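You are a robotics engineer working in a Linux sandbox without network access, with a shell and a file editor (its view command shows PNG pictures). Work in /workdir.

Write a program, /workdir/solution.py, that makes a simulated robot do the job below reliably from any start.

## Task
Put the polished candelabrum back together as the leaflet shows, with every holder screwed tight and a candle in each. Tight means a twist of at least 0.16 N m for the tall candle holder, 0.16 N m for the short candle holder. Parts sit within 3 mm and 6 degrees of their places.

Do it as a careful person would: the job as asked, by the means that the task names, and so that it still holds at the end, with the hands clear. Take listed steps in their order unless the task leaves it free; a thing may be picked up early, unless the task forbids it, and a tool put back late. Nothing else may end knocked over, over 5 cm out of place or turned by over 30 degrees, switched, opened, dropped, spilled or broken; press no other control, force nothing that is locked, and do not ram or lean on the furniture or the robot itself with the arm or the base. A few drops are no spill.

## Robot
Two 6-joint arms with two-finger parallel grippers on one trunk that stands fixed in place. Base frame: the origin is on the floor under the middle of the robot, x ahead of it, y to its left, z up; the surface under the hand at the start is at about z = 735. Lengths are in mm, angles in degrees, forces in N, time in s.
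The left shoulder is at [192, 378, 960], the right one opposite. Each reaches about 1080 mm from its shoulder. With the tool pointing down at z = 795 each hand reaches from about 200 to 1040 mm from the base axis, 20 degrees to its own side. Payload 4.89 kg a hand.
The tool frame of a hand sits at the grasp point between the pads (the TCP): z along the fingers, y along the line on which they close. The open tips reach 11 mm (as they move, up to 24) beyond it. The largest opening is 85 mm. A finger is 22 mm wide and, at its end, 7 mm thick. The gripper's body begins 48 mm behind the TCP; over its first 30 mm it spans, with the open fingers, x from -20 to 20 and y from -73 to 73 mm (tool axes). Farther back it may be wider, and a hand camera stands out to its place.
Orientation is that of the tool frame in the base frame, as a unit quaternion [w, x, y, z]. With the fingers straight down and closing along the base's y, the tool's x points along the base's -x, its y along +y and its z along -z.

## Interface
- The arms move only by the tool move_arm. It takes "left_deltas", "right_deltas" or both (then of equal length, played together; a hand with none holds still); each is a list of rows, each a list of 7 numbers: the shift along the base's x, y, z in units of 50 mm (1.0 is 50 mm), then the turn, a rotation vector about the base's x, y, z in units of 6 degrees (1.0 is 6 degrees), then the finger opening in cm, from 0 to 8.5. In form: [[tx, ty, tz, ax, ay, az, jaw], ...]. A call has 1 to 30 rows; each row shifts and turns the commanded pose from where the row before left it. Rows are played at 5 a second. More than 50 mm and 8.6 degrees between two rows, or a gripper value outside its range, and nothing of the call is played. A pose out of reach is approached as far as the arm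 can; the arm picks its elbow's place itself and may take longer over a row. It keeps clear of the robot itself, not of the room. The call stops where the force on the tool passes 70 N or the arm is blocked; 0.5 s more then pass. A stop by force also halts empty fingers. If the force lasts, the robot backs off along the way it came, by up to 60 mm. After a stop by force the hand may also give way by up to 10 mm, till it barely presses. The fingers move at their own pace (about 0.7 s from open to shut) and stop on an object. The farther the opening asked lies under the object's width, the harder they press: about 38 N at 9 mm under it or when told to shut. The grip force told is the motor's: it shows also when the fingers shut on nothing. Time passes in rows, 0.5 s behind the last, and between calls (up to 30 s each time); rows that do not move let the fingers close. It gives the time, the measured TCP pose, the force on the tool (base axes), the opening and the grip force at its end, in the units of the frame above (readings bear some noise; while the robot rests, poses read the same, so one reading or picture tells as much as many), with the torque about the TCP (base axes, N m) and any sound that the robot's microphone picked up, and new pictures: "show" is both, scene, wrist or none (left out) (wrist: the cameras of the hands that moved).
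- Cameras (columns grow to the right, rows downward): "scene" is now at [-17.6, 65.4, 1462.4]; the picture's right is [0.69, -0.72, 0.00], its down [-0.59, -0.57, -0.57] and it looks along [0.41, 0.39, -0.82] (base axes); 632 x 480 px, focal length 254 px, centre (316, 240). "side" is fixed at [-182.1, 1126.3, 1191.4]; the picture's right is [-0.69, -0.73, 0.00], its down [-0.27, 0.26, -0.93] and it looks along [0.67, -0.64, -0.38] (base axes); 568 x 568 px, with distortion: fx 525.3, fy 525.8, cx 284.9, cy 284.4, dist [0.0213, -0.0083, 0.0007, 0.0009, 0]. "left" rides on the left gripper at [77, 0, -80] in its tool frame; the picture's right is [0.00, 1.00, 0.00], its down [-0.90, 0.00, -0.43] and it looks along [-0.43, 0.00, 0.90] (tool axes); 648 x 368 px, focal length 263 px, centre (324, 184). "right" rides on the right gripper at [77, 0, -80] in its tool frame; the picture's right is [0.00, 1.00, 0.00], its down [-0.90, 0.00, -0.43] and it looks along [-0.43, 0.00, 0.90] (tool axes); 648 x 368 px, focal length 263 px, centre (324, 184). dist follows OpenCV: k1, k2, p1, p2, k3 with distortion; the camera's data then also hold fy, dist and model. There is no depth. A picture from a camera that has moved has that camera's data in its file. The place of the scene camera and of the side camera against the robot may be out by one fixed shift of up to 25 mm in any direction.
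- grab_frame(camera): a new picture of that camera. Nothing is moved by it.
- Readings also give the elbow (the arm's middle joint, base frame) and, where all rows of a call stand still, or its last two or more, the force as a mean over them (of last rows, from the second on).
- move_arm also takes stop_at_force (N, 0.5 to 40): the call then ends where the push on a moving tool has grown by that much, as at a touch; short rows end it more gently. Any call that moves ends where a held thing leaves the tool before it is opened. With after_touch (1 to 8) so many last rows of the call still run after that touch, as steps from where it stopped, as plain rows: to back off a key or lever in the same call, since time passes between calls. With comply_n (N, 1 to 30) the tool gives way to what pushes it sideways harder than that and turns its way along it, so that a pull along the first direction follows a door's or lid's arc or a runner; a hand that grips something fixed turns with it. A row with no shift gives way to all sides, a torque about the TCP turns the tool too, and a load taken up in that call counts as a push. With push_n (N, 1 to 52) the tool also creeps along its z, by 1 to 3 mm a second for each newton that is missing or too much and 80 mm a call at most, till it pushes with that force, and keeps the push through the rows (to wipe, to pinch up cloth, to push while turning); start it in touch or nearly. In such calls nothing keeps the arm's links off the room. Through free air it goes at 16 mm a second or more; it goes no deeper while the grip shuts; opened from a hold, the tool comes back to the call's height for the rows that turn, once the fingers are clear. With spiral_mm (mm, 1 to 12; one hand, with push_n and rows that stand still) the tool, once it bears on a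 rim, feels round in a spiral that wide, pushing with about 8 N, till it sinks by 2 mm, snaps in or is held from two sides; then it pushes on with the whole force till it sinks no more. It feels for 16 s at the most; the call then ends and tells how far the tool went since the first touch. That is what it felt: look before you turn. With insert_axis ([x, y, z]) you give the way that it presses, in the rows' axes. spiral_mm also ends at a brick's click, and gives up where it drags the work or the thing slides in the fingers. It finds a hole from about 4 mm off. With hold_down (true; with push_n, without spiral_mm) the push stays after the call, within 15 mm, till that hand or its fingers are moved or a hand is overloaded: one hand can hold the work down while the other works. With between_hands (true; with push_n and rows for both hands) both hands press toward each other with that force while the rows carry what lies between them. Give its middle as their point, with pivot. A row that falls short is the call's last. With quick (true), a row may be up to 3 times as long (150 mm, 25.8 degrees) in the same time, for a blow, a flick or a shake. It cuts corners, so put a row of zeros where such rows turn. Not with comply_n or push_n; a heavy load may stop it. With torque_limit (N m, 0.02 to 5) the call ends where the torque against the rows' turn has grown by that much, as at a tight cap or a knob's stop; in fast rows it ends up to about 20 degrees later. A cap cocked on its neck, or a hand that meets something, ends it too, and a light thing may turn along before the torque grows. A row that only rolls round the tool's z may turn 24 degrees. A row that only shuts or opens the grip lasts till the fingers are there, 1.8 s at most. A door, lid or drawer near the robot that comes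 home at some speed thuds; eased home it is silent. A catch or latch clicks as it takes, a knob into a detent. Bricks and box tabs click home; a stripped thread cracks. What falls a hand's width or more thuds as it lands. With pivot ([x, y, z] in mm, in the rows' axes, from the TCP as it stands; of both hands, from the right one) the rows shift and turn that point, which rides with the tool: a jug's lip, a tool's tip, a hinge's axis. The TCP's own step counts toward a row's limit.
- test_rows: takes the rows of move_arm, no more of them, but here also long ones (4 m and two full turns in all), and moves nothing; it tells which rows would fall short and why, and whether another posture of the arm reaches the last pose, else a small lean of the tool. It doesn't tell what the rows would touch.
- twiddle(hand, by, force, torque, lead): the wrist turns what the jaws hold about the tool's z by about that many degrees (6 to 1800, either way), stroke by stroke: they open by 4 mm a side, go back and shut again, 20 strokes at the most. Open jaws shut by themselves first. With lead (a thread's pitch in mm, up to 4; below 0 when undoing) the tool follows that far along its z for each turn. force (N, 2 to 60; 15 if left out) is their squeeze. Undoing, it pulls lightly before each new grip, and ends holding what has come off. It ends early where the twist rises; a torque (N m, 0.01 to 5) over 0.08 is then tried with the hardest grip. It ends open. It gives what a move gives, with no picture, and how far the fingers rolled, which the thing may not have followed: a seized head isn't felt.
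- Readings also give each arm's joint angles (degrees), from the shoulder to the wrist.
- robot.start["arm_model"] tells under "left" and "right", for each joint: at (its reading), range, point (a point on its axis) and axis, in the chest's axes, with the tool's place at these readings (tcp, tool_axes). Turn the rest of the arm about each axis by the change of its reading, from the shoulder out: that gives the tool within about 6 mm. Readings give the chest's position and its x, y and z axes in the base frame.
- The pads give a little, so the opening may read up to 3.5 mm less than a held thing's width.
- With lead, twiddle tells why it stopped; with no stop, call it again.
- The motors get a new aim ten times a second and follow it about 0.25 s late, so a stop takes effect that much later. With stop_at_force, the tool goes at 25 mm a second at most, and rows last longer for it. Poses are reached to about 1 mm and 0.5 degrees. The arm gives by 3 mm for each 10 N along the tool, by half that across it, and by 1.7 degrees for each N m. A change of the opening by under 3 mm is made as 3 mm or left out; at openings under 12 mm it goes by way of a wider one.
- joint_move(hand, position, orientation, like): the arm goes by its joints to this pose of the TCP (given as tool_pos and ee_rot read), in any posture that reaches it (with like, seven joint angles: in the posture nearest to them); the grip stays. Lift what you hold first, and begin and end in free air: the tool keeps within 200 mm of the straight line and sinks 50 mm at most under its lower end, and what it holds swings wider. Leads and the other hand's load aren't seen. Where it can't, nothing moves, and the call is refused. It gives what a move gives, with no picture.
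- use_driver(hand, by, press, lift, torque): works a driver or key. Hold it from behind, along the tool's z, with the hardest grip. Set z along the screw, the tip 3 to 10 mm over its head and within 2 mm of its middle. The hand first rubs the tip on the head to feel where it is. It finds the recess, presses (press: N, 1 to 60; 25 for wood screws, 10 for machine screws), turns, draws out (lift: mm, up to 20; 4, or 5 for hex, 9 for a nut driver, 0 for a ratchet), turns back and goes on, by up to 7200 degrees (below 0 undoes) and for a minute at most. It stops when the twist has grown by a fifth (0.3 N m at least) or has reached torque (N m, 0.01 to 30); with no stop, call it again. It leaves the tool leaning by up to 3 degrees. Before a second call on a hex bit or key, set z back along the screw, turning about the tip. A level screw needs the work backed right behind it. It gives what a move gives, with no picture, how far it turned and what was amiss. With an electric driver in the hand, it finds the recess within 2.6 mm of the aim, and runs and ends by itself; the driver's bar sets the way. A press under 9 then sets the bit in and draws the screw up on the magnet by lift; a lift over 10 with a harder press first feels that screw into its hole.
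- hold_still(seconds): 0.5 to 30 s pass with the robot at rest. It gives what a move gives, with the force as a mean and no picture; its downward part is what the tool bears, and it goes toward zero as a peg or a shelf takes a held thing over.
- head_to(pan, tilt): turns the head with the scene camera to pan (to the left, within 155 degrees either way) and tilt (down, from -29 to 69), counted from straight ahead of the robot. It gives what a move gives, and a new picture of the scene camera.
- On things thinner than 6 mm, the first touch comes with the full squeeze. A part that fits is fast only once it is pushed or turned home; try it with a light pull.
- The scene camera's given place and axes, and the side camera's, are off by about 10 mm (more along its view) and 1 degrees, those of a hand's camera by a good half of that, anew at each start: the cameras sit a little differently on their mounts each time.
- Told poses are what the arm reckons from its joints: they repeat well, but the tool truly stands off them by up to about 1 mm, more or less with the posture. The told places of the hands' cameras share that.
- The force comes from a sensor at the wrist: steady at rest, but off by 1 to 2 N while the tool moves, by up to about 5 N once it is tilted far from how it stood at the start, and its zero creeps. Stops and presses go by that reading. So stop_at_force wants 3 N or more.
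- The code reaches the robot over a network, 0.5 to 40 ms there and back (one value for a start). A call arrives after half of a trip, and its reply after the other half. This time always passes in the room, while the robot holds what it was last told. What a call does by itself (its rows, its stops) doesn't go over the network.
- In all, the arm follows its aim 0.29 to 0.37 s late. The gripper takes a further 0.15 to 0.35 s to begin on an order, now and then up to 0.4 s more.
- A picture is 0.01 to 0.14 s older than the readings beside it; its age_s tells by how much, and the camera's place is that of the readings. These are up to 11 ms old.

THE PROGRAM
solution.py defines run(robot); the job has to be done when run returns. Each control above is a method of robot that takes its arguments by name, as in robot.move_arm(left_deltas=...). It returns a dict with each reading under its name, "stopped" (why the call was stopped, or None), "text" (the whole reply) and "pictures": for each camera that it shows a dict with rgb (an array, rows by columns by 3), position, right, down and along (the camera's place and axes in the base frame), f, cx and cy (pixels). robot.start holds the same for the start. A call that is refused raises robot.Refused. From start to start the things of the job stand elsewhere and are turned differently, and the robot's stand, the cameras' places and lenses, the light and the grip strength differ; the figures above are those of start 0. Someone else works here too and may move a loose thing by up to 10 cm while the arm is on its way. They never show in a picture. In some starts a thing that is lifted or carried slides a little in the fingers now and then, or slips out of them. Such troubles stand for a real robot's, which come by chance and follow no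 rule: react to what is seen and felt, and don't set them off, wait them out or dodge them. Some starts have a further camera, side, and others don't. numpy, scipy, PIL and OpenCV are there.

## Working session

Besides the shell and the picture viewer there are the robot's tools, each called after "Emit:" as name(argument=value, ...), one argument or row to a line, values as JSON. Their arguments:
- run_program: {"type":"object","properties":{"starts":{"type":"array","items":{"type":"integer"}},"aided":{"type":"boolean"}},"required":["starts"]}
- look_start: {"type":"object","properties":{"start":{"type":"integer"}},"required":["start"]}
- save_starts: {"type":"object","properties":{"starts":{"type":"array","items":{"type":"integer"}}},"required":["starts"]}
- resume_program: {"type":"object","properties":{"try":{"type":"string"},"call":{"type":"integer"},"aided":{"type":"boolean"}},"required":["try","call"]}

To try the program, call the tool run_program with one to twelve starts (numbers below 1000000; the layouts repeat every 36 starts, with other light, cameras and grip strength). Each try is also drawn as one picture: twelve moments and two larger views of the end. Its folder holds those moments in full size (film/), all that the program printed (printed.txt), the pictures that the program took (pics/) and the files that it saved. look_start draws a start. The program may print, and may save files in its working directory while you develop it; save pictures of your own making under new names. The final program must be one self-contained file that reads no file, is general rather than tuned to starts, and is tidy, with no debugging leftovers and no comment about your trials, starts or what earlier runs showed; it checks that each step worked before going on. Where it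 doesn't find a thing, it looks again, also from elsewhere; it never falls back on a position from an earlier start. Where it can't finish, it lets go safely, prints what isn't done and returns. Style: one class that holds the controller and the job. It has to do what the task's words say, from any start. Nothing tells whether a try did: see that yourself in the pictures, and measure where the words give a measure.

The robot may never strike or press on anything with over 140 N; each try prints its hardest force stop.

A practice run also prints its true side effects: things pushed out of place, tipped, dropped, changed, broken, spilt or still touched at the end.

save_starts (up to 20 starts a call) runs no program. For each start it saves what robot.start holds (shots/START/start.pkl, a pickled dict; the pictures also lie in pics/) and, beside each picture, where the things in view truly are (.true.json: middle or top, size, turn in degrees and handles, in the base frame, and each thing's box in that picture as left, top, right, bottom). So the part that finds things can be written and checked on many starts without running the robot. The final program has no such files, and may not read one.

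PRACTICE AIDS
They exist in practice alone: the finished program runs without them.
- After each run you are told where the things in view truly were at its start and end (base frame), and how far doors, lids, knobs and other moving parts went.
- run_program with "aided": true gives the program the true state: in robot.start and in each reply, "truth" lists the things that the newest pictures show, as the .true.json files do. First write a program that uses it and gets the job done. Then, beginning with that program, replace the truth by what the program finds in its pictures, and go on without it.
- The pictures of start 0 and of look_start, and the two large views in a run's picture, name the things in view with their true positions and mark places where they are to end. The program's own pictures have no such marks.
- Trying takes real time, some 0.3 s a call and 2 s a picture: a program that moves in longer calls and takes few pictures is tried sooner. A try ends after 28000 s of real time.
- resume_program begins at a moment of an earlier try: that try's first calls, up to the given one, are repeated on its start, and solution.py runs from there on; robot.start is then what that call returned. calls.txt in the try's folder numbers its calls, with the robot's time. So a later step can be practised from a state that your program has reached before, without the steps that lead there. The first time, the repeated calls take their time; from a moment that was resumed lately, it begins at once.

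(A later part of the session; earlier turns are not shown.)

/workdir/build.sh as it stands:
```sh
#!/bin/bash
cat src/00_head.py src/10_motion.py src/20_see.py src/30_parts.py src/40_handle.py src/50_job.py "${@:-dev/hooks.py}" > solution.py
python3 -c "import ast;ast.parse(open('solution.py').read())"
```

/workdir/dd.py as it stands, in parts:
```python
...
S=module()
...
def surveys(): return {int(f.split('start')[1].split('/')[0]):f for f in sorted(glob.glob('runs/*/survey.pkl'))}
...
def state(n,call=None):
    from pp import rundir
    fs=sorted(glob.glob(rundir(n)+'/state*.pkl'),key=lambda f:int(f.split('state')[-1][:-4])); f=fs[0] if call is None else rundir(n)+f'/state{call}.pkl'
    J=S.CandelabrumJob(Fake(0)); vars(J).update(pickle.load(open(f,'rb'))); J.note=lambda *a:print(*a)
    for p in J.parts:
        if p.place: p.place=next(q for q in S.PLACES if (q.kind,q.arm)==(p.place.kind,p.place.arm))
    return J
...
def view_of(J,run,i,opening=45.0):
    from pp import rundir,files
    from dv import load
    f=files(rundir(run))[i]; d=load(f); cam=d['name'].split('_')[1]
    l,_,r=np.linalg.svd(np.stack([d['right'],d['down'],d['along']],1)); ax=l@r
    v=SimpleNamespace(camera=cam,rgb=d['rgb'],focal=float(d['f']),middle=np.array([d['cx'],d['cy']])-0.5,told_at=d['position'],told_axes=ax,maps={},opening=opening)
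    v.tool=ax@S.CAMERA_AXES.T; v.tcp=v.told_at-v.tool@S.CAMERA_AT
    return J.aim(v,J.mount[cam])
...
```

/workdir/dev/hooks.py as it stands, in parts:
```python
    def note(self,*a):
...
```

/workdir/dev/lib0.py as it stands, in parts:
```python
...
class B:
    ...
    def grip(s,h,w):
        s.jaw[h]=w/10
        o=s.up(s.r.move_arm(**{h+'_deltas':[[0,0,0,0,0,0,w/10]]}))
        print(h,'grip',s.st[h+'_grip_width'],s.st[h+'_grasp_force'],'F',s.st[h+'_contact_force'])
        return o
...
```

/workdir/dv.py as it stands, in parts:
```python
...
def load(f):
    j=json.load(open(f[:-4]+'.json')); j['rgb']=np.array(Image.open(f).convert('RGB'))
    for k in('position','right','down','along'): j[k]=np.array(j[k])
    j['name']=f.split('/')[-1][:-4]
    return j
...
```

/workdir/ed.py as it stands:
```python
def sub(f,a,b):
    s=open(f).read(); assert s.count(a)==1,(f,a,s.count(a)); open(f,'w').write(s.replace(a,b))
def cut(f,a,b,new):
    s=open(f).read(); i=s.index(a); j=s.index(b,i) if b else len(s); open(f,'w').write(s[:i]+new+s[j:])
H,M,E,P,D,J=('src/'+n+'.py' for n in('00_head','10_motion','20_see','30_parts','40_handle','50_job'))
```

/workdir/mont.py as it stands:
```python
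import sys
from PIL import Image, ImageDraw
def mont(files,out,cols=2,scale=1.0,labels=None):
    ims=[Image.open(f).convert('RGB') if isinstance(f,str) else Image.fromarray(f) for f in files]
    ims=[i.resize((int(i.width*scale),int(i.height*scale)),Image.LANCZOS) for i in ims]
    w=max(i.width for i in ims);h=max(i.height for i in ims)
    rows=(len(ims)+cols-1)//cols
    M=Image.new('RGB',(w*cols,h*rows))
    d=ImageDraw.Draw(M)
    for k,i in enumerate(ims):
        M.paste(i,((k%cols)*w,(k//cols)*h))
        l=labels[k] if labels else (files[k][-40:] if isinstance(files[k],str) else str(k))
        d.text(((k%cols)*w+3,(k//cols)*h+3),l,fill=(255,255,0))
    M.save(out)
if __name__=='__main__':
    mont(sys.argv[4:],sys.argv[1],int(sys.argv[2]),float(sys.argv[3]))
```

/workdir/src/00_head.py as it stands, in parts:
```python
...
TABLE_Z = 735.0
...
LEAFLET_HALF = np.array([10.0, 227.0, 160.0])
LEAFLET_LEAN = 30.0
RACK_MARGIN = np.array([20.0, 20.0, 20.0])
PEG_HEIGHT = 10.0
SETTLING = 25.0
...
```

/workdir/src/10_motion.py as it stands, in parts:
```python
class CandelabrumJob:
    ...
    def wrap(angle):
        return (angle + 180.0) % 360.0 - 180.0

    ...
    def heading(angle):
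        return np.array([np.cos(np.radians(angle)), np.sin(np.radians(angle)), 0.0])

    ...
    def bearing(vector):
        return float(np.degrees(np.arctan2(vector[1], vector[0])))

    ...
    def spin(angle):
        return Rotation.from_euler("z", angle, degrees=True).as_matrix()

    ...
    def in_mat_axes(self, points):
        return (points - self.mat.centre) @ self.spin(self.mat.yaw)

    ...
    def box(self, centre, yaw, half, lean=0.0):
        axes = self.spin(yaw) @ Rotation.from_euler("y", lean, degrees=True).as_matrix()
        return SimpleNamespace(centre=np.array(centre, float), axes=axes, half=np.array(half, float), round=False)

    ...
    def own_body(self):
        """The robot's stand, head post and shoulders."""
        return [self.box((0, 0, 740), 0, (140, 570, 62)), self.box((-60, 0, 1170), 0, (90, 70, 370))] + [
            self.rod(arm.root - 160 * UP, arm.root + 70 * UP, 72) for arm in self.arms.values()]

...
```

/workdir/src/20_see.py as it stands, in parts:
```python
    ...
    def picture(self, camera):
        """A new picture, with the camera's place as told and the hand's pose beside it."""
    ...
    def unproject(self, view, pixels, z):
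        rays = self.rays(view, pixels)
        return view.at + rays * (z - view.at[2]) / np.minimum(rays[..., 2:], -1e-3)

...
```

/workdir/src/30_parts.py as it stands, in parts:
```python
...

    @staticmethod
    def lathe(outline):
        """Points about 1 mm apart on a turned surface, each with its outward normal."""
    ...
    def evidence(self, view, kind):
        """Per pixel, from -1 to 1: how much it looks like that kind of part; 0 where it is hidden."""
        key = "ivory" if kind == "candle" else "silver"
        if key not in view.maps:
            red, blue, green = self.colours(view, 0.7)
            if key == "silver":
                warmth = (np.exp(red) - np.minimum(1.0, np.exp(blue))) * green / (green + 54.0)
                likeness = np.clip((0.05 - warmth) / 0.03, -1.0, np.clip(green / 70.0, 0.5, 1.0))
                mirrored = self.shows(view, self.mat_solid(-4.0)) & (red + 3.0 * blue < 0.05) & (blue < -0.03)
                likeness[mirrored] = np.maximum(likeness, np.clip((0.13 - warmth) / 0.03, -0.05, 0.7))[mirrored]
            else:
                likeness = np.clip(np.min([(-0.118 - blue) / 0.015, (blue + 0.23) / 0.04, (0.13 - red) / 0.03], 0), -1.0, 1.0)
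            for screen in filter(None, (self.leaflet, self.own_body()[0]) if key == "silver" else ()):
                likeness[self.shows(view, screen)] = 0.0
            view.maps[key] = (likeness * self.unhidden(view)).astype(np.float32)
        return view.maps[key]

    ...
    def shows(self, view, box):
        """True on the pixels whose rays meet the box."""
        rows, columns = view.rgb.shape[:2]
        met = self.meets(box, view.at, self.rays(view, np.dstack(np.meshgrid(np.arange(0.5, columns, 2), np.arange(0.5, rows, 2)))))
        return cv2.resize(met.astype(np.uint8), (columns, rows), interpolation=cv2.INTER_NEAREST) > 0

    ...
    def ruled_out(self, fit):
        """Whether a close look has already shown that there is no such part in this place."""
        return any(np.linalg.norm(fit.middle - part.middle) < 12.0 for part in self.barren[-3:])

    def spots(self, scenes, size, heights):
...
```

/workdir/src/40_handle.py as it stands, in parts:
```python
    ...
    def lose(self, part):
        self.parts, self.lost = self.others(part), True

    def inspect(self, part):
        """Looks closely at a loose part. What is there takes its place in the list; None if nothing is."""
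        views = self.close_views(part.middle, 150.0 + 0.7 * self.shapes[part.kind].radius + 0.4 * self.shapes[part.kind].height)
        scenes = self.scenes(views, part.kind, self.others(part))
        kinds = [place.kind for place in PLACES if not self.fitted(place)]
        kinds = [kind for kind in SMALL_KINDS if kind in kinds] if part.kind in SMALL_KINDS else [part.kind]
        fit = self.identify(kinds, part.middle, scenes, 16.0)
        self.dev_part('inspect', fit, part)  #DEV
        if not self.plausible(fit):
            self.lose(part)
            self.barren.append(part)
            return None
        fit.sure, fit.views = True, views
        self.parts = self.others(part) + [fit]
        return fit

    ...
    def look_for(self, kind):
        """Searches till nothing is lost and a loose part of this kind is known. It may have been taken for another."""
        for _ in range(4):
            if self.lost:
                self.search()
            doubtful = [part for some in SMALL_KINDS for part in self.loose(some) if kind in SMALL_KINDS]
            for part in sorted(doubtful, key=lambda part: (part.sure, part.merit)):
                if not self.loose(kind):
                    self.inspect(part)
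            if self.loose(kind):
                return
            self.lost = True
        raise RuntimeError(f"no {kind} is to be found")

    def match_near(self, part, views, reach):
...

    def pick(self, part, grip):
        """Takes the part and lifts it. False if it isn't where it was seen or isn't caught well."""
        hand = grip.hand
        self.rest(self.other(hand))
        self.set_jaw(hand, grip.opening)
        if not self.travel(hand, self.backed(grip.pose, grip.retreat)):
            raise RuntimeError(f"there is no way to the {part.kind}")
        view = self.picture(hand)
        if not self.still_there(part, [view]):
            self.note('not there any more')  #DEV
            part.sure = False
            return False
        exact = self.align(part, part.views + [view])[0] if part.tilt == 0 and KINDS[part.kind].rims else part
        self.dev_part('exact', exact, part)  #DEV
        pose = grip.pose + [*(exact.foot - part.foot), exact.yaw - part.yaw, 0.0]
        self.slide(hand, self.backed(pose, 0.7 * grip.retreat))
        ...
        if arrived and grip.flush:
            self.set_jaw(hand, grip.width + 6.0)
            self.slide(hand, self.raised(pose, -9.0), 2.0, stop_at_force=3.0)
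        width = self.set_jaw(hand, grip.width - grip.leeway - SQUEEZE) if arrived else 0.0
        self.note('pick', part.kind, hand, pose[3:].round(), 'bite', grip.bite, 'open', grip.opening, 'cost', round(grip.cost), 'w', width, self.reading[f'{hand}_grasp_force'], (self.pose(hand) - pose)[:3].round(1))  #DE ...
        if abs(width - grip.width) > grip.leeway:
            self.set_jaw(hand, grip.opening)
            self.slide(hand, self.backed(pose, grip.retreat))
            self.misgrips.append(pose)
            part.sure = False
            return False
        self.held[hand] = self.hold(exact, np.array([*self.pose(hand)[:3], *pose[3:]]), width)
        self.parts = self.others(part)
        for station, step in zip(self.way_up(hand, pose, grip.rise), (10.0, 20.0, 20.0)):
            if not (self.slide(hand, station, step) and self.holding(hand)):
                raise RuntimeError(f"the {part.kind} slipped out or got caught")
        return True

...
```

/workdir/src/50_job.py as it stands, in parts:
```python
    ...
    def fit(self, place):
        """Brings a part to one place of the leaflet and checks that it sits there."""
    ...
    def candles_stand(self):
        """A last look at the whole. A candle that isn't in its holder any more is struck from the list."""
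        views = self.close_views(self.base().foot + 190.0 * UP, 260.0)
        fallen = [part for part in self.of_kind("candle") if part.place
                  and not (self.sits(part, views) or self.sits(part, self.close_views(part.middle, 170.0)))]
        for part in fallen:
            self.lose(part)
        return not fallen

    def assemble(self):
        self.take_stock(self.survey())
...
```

View /workdir/v/b.png

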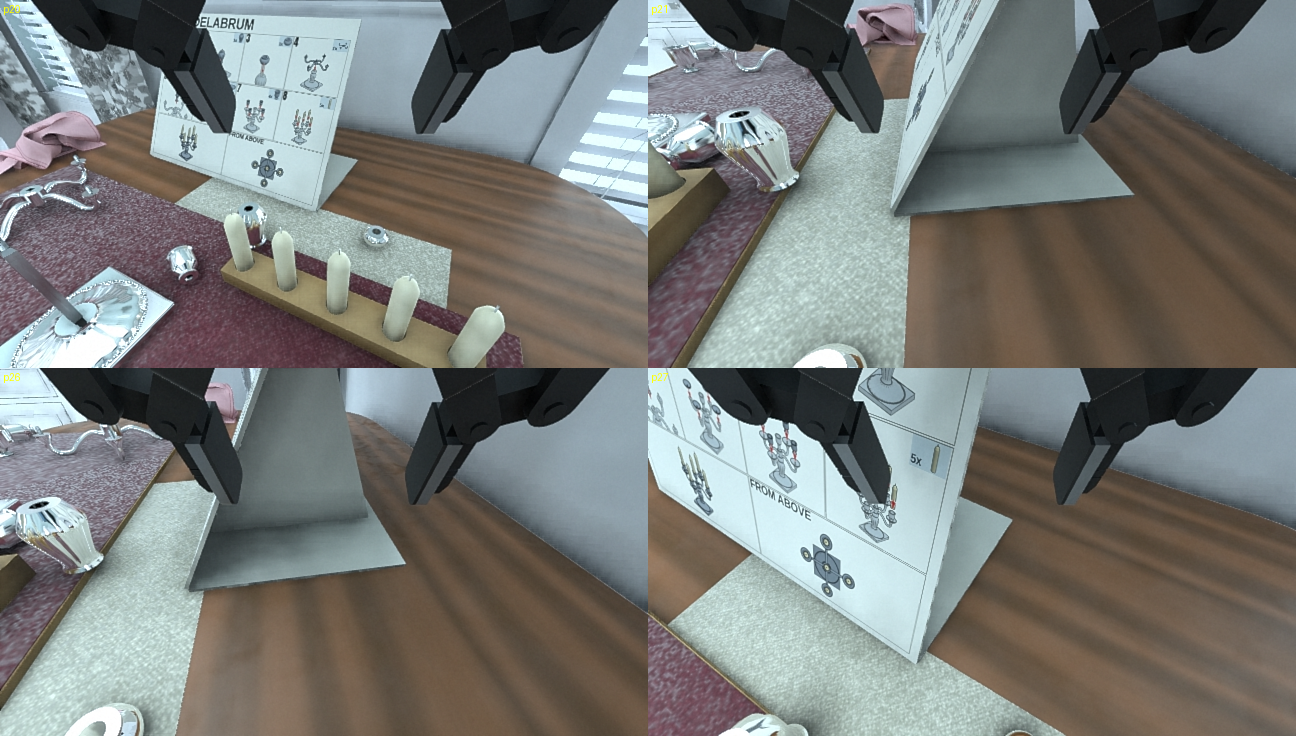

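View /workdir/v/a.png

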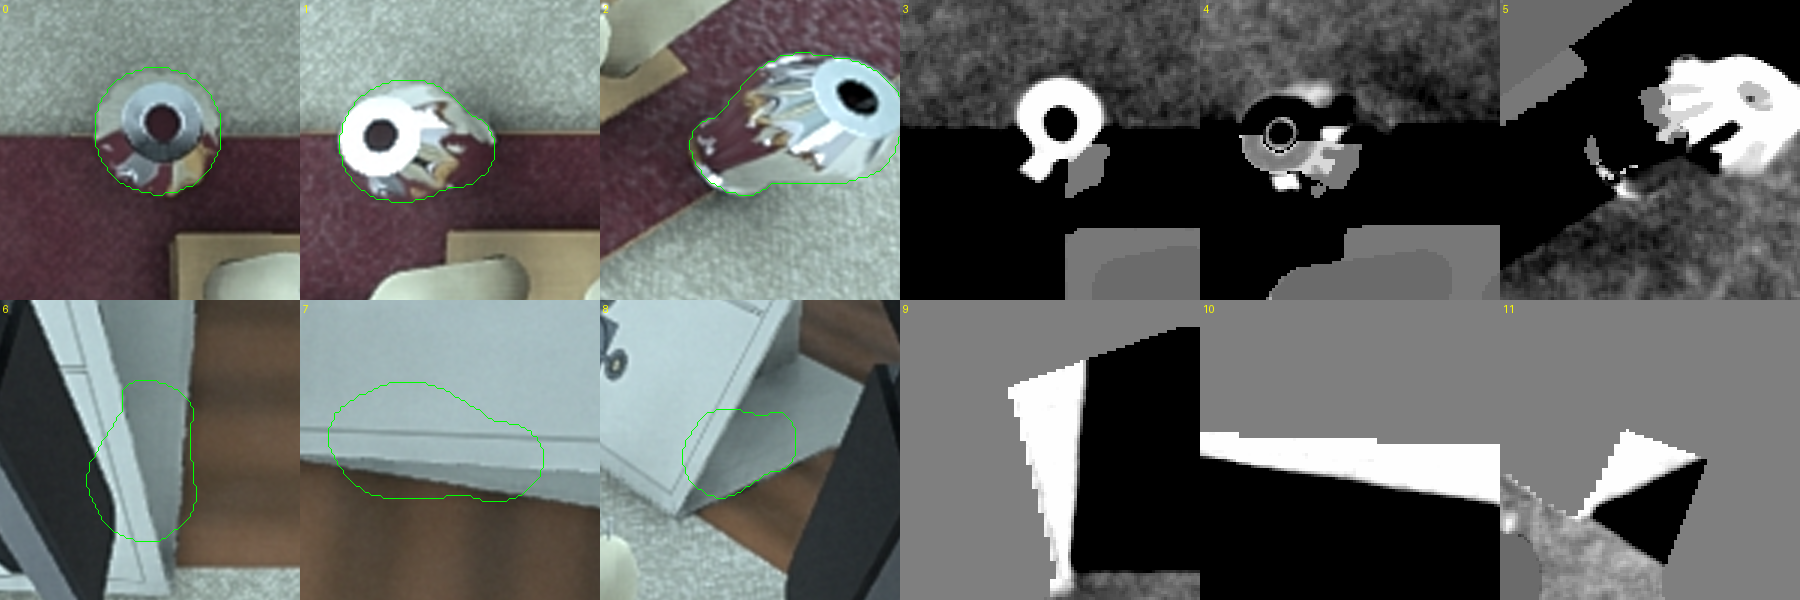

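```bash
cd /workdir; cat > t40.py <<'E'
from dd import *
J=state(1095)
v=view_of(J,1095,21); L=J.leaflet
foot=L.centre-L.axes@(S.LEAFLET_HALF*[1,0,1]-[0,0,16.0]); yaw=J.bearing(L.axes[:,1])-90
print(J.in_mat_axes(foot),yaw-J.mat.yaw)
for name,(u,w) in dict(front=(893,217),back=(1133,194),wall=(1080,139)).items():
    p=J.unproject(v,np.array([647-(u-648),367-w],float),736)
    print(name,(p-foot)@J.spin(yaw))
for n in sorted(surveys()):
    if n<700: continue
    V=pickle.load(open(surveys()[n],'rb')); J.mat=V['mat']; L=V['leaflet']
    if L is None: print(n,None); continue
    foot=L.centre-L.axes@(S.LEAFLET_HALF*[1,0,1]-[0,0,16.0]); print(n,n%36,J.in_mat_axes(foot).round(),round(J.wrap(J.bearing(L.axes[:,1])-90-J.mat.yaw)),end=' | ')
E
python t40.py; cat t33.py; cat dev/hooks.py
```

```text
[259.01 114.58 752.32] -2.0
front [  -2.66 -238.43  -16.32]
back [ 189.37 -234.82  -16.32]
wall [ 184.57 -144.84  -16.32]
720 0 [238.  70. 752.] -2 | 721 1 [280. -74. 752.] 16 | 722 2 [267.  90. 752.] 0 | 723 3 [291.  74. 752.] -4 | 724 4 [301. -40. 752.] 0 | 725 5 [281. -10. 752.] -1 | 727 7 [ 295. -102.  752.] 9 | 729 9 [ 235. -135.  752.] 12 | 730 10 [295.   9. 752.] -4 | 731 11 [278.  45. 752.] 0 | 736 16 [296. 105. 752.] 6 | 743 23 [264. -24. 752.] 4 | 748 28 [294. -61. 752.] -11 | 749 29 [287. -44. 752.] 6 | 751 31 [ 235. -105.  752.] -4 | 754 34 [299. -96. 752.] -6 | 755 35 [274. -86. 752.] -9 | 766 10 [294.   4. 752.] -4 | 1081 1 [281. -73. 752.] 18 | 1083 3 [292.  79. 752.] -4 | 1084 4 [299. -35. 752.] 0 | 1086 6 [266. -96. 752.] -7 | 1088 8 [291.  -3. 752.] 10 | 1089 9 [ 235. -135.  752.] 12 | 1090 10 [295.   4. 752.] -4 | 1091 11 [279.  45. 752.] 0 | 1092 12 [272.  75. 752.] 17 | 1093 13 [295.  85. 752.] 14 | 1094 14 [287. -80. 752.] 0 | 1095 15 [259. 115. 752.] -2 | """re-run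 take_stock on saved surveys and list errors against the truth"""
from dd import *
for n in map(int,sys.argv[1:]):
    J,V=sdata(n); J.leaflet=V.get('leaflet'); J.take_stock(V['wide']); out=[]
    for t in V['truth']:
        k=KN.get(t['name'])
        if not k: continue
        p=min(J.parts,key=lambda p:np.linalg.norm(p.middle-t['centre'])); d=np.linalg.norm(p.middle-t['centre'])
        if d>6 or p.kind!=k: out.append(f"{k}@{J.in_mat_axes(np.array(t['centre']))[:2].round()} t{t['tilt']} -> {p.kind} {d:.0f}")
    extra=[f"{p.kind}@{J.in_mat_axes(p.middle)[:2].round()} {p.merit:.0f}" for p in J.parts if p.kind!='base' and min(np.linalg.norm(p.middle-t['centre']) for t in V['truth'])>15]
    print(n,'missing',J.missing(),'wrong',out,'extra',extra,flush=True)

    def note(self,*a):
        with open('log.txt','a') as f: print(f"[{self.reading['time_s']:.0f} #{self.robot.n} p{self.robot.p-1}]",*a,file=f)
        if a[0]=='TROUBLE' or a[0]=='DUMP':
            import pickle,traceback,copy
            st={k:v for k,v in vars(self).items() if k not in('robot','shapes','dev_views','troubles')}
            st['reading']={k:v for k,v in self.reading.items() if k!='pictures'}
            st['parts']=[SimpleNamespace(**{k:v for k,v in vars(p).items() if k!='views'}) for p in self.parts]
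            pickle.dump(st,open(f'state{self.robot.n}.pkl','wb'))
            if a[0]=='TROUBLE': open('log.txt','a').write('    '+'>'.join(f.name for f in traceback.extract_tb(a[1].__traceback__))+'\n')
    def dev_truth(self,part):
        KN={'fluted column':'column','round collar':'collar','candelabrum branch':'branch','drip pan':'pan','ivory candle':'candle','tall candle holder':'tall holder','short candle holder':'short holder'}
        ts=[t for t in self.robot.truth if KN.get(t['name'])==part.kind]
        t=min(ts,key=lambda t:np.linalg.norm(part.middle-t['centre'])) if ts else None
        if t is None or np.linalg.norm(part.middle-t['centre'])>40: return 'no truth'
        return f"err {(part.middle-t['centre']).round(1)} t{t['tilt']}"+(f" yaw {(part.yaw-t['yaw']+45)%90-45:.1f}" if part.kind=='branch' else '')
    def dev_part(self,what,fit,old):
        if fit is None: return self.note(what,'None',old.kind,self.in_mat_axes(old.middle).round())
        self.note(what,fit.kind,self.in_mat_axes(fit.middle).round(),'t',round(fit.tilt),'y',round(self.wrap(fit.yaw-self.mat.yaw)),'d',(fit.middle-old.middle).round(1),'g',round(fit.gain),round(fit.merit),'m',round(fit.match,2),self.dev_truth(fit))
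    def dev_stock(self):
        self.note('stock missing',self.missing(),' | '.join(f"{p.kind[:6]} {self.in_mat_axes(p.middle).round().astype(int)} t{p.tilt:.0f} {p.merit:.0f}" for p in self.parts if not p.place))
        if hasattr(self,'dev_views'):
            import pickle,copy
            V={'wide':[copy.copy(v) for v in self.dev_views[0]],'leaf':[copy.copy(v) for v in self.dev_views[1] if v],'cast':self.cast,'mount':self.mount,'mat':self.mat,'leaflet':self.leaflet,'parts':self.parts}
            for v in V['wide']+V['leaf']: v.rgb=cv2.imencode('.png',v.rgb)[1]; v.maps={}
            pickle.dump(V,open('survey.pkl','wb')); del self.dev_views
    def dev_hover(self,hand,seat,pose):
        v=self.picture(hand); h=self.held[hand]; R=self.measured_axes(hand)
        p=SimpleNamespace(kind=h.kind,foot=v.tcp+R@h.foot,axes=R@h.axes,yaw=seat.yaw); p.middle=p.foot+p.axes[:,2]*self.shapes[h.kind].height/2
        s=self.snap([v],self.rims(p),5,R) if KINDS[h.kind].rims else (np.zeros(3),0)
        self.note('hover',hand,pose[3:].round(),'foot',h.foot.round(1),'snap',(s[0]@R).round(1),round(s[1],2),self.dev_truth(p))
class Spy:
    def __init__(s,r): s.r=r; s.n=0; s.p=0; s.start=r.start; s.Refused=r.Refused; s.truth=r.start.get('truth',[])
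    def __getattr__(s,name):
        def call(**k):
            s.n+=1; o=getattr(s.r,name)(**k)
            if name=='grab_frame': s.truth=o.get('truth',[]); s.p+=1
            if 'heard' in o.get('text',''): open('log.txt','a').write(f"HEARD #{s.n} {[l for l in o['text'].splitlines() if 'heard' in l]}\n")
            if o.get('stopped') and not k.get('stop_at_force') and not k.get('spiral_mm') and name!='twiddle': open('log.txt','a').write(f"STOPPED #{s.n} {o['stopped']}\n")
            return o
        return call
ONLY=False
def run(robot):
    import time,traceback
    np.set_printoptions(precision=2,suppress=True,linewidth=200)
    job=CandelabrumJob(Spy(robot)); t=time.process_time()
    try: job.run() if not ONLY else (job.take_stock(job.survey()),job.dev_stock())
    except Exception: job.note(traceback.format_exc()); print('EXC')
    log=open('log.txt').read()
    print('fitted',sum(bool(p.place) for p in job.parts),'troubles',log.count('TROUBLE'),'searches',log.count('] search'),'spirals',log.count('spiral'),'heard',log.count('HEARD'),'cpu',round(time.process_time()-t))
```

```bash
cd /workdir; cat > e1.py <<'E'
from ed import *
sub(P,'''            for screen in filter(None, (self.leaflet, self.own_body()[0]) if key == "silver" else ()):
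                likeness[self.shows(view, screen)] = 0.0
''','''            for screen in self.grey_things() if key == "silver" else ():
                likeness[self.shows(view, screen)] = 0.0
''')
sub(P,'''    @staticmethod
    def meets(box, origin, rays):''','''    def grey_things(self):
        """Boxes around what is as colourless as silver: the robot's stand, the leaflet and the prop behind it."""
        if not self.leaflet:
            return self.own_body()[:1]
        yaw = self.bearing(self.leaflet.axes[:, 1]) - 90.0
        behind = self.leaflet.centre + 70.0 * self.heading(yaw)
        return [self.own_body()[0], self.leaflet, self.box((*behind[:2], TABLE_Z), yaw, PROP_HALF)]

    @staticmethod
    def meets(box, origin, rays):''')
sub(H,'''LEAFLET_LEAN = 30.0
''','''LEAFLET_LEAN = 30.0
PROP_HALF = np.array([150.0, 255.0, 1.0])
''')
sub(P,'''        """Whether a close look has already shown that there is no such part in this place."""
        return any(np.linalg.norm(fit.middle - part.middle) < 12.0 for part in self.barren[-3:])
''','''        """Whether a close look or the fingers have lately found no part in this place."""
        return any(np.linalg.norm(fit.middle - middle) < radius for middle, radius in self.barren[-3:])
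''')
sub(D,'''    def inspect(self, part):''','''    def rule_out(self, part, radius):
        self.lose(part)
        self.barren.append((part.middle, radius))

    def inspect(self, part):''')
sub(D,'''            self.lose(part)
            self.barren.append(part)
            return None
''','''            self.rule_out(part, 12.0)
            return None
''')
sub(D,'''            self.lost = True
        raise RuntimeError(f"no {kind} is to be found")''','''            self.lost = True
        self.barren = []
        raise RuntimeError(f"no {kind} is to be found")''')
sub(D,'''    def pick(self, part, grip):
        """Takes the part and lifts it. False if it isn't where it was seen or isn't caught well."""''','''    def miss(self, part, pose):
        """Notes a failed grip. After several in one place, what was seen there is no longer taken for a part."""
        part.sure = False
        self.misgrips.append(pose)
        if sum(np.linalg.norm((pose - other)[:3]) < 45.0 for other in self.misgrips) % 4 == 0:
            self.rule_out(part, 50.0)

    def pick(self, part, grip):
        """Takes the part and lifts it. False if it is out of the way, isn't where it was seen or isn't caught well."""''')
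sub(D,'''            raise RuntimeError(f"there is no way to the {part.kind}")
        view = self.picture(hand)''','''            self.note('no way to', part.kind)  #DEV
            self.miss(part, grip.pose)
            return False
        view = self.picture(hand)''')
sub(D,'''            self.misgrips.append(pose)
            part.sure = False
            return False
        self.held''','''            self.miss(part, pose)
            return False
        self.held''')
sub(D,"False if it is out of the way, isn't","False if it can't be got at, isn't")
E
python e1.py; ./build.sh; OMP_NUM_THREADS=1 python t33.py 1095 1081 1083 1084 1086 1088 1089 720 > v/r1.txt & OMP_NUM_THREADS=1 python t33.py 1090 1091 1092 1093 1094 729 751 722 ; wait; cat v/r1.txt
```

```text
1090 missing [] wrong [] extra ['short holder@[212. -60.] 319']
1091 missing [] wrong [] extra ['short holder@[ 193. -157.] 334']
1092 missing [] wrong ['short holder@[-107.  400.] t46 -> short holder 22'] extra ['short holder@[-117.  381.] 555', 'short holder@[  40. -150.] 491']
1093 missing [] wrong [] extra ['short holder@[  -4. -108.] 512']
1094 missing [] wrong [] extra ['short holder@[260.  68.] 390']
729 missing [] wrong [] extra ['short holder@[-90.  91.] 465']
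751 missing [] wrong [] extra ['short holder@[ 148. -149.] 272']
722 missing [] wrong [] extra ['short holder@[203.  45.] 233']
1095 missing [] wrong [] extra ['short holder@[ 68. -31.] 600']
1081 missing [] wrong [] extra ['short holder@[146.  80.] 494']
1083 missing [] wrong [] extra ['short holder@[-123.  -45.] 633']
1084 missing [] wrong [] extra ['short holder@[264.  57.] 391']
1086 missing [] wrong ['tall holder@[  19. -124.] t81 -> short holder 5', 'short holder@[-114.  338.] t0 -> tall holder 8'] extra ['short holder@[  41. -203.] 581']
1088 missing [] wrong [] extra ['short holder@[  37. -170.] 582']
1089 missing [] wrong [] extra ['short holder@[-89.  92.] 443']
720 missing [] wrong [] extra ['short holder@[  52. -183.] 575']
```

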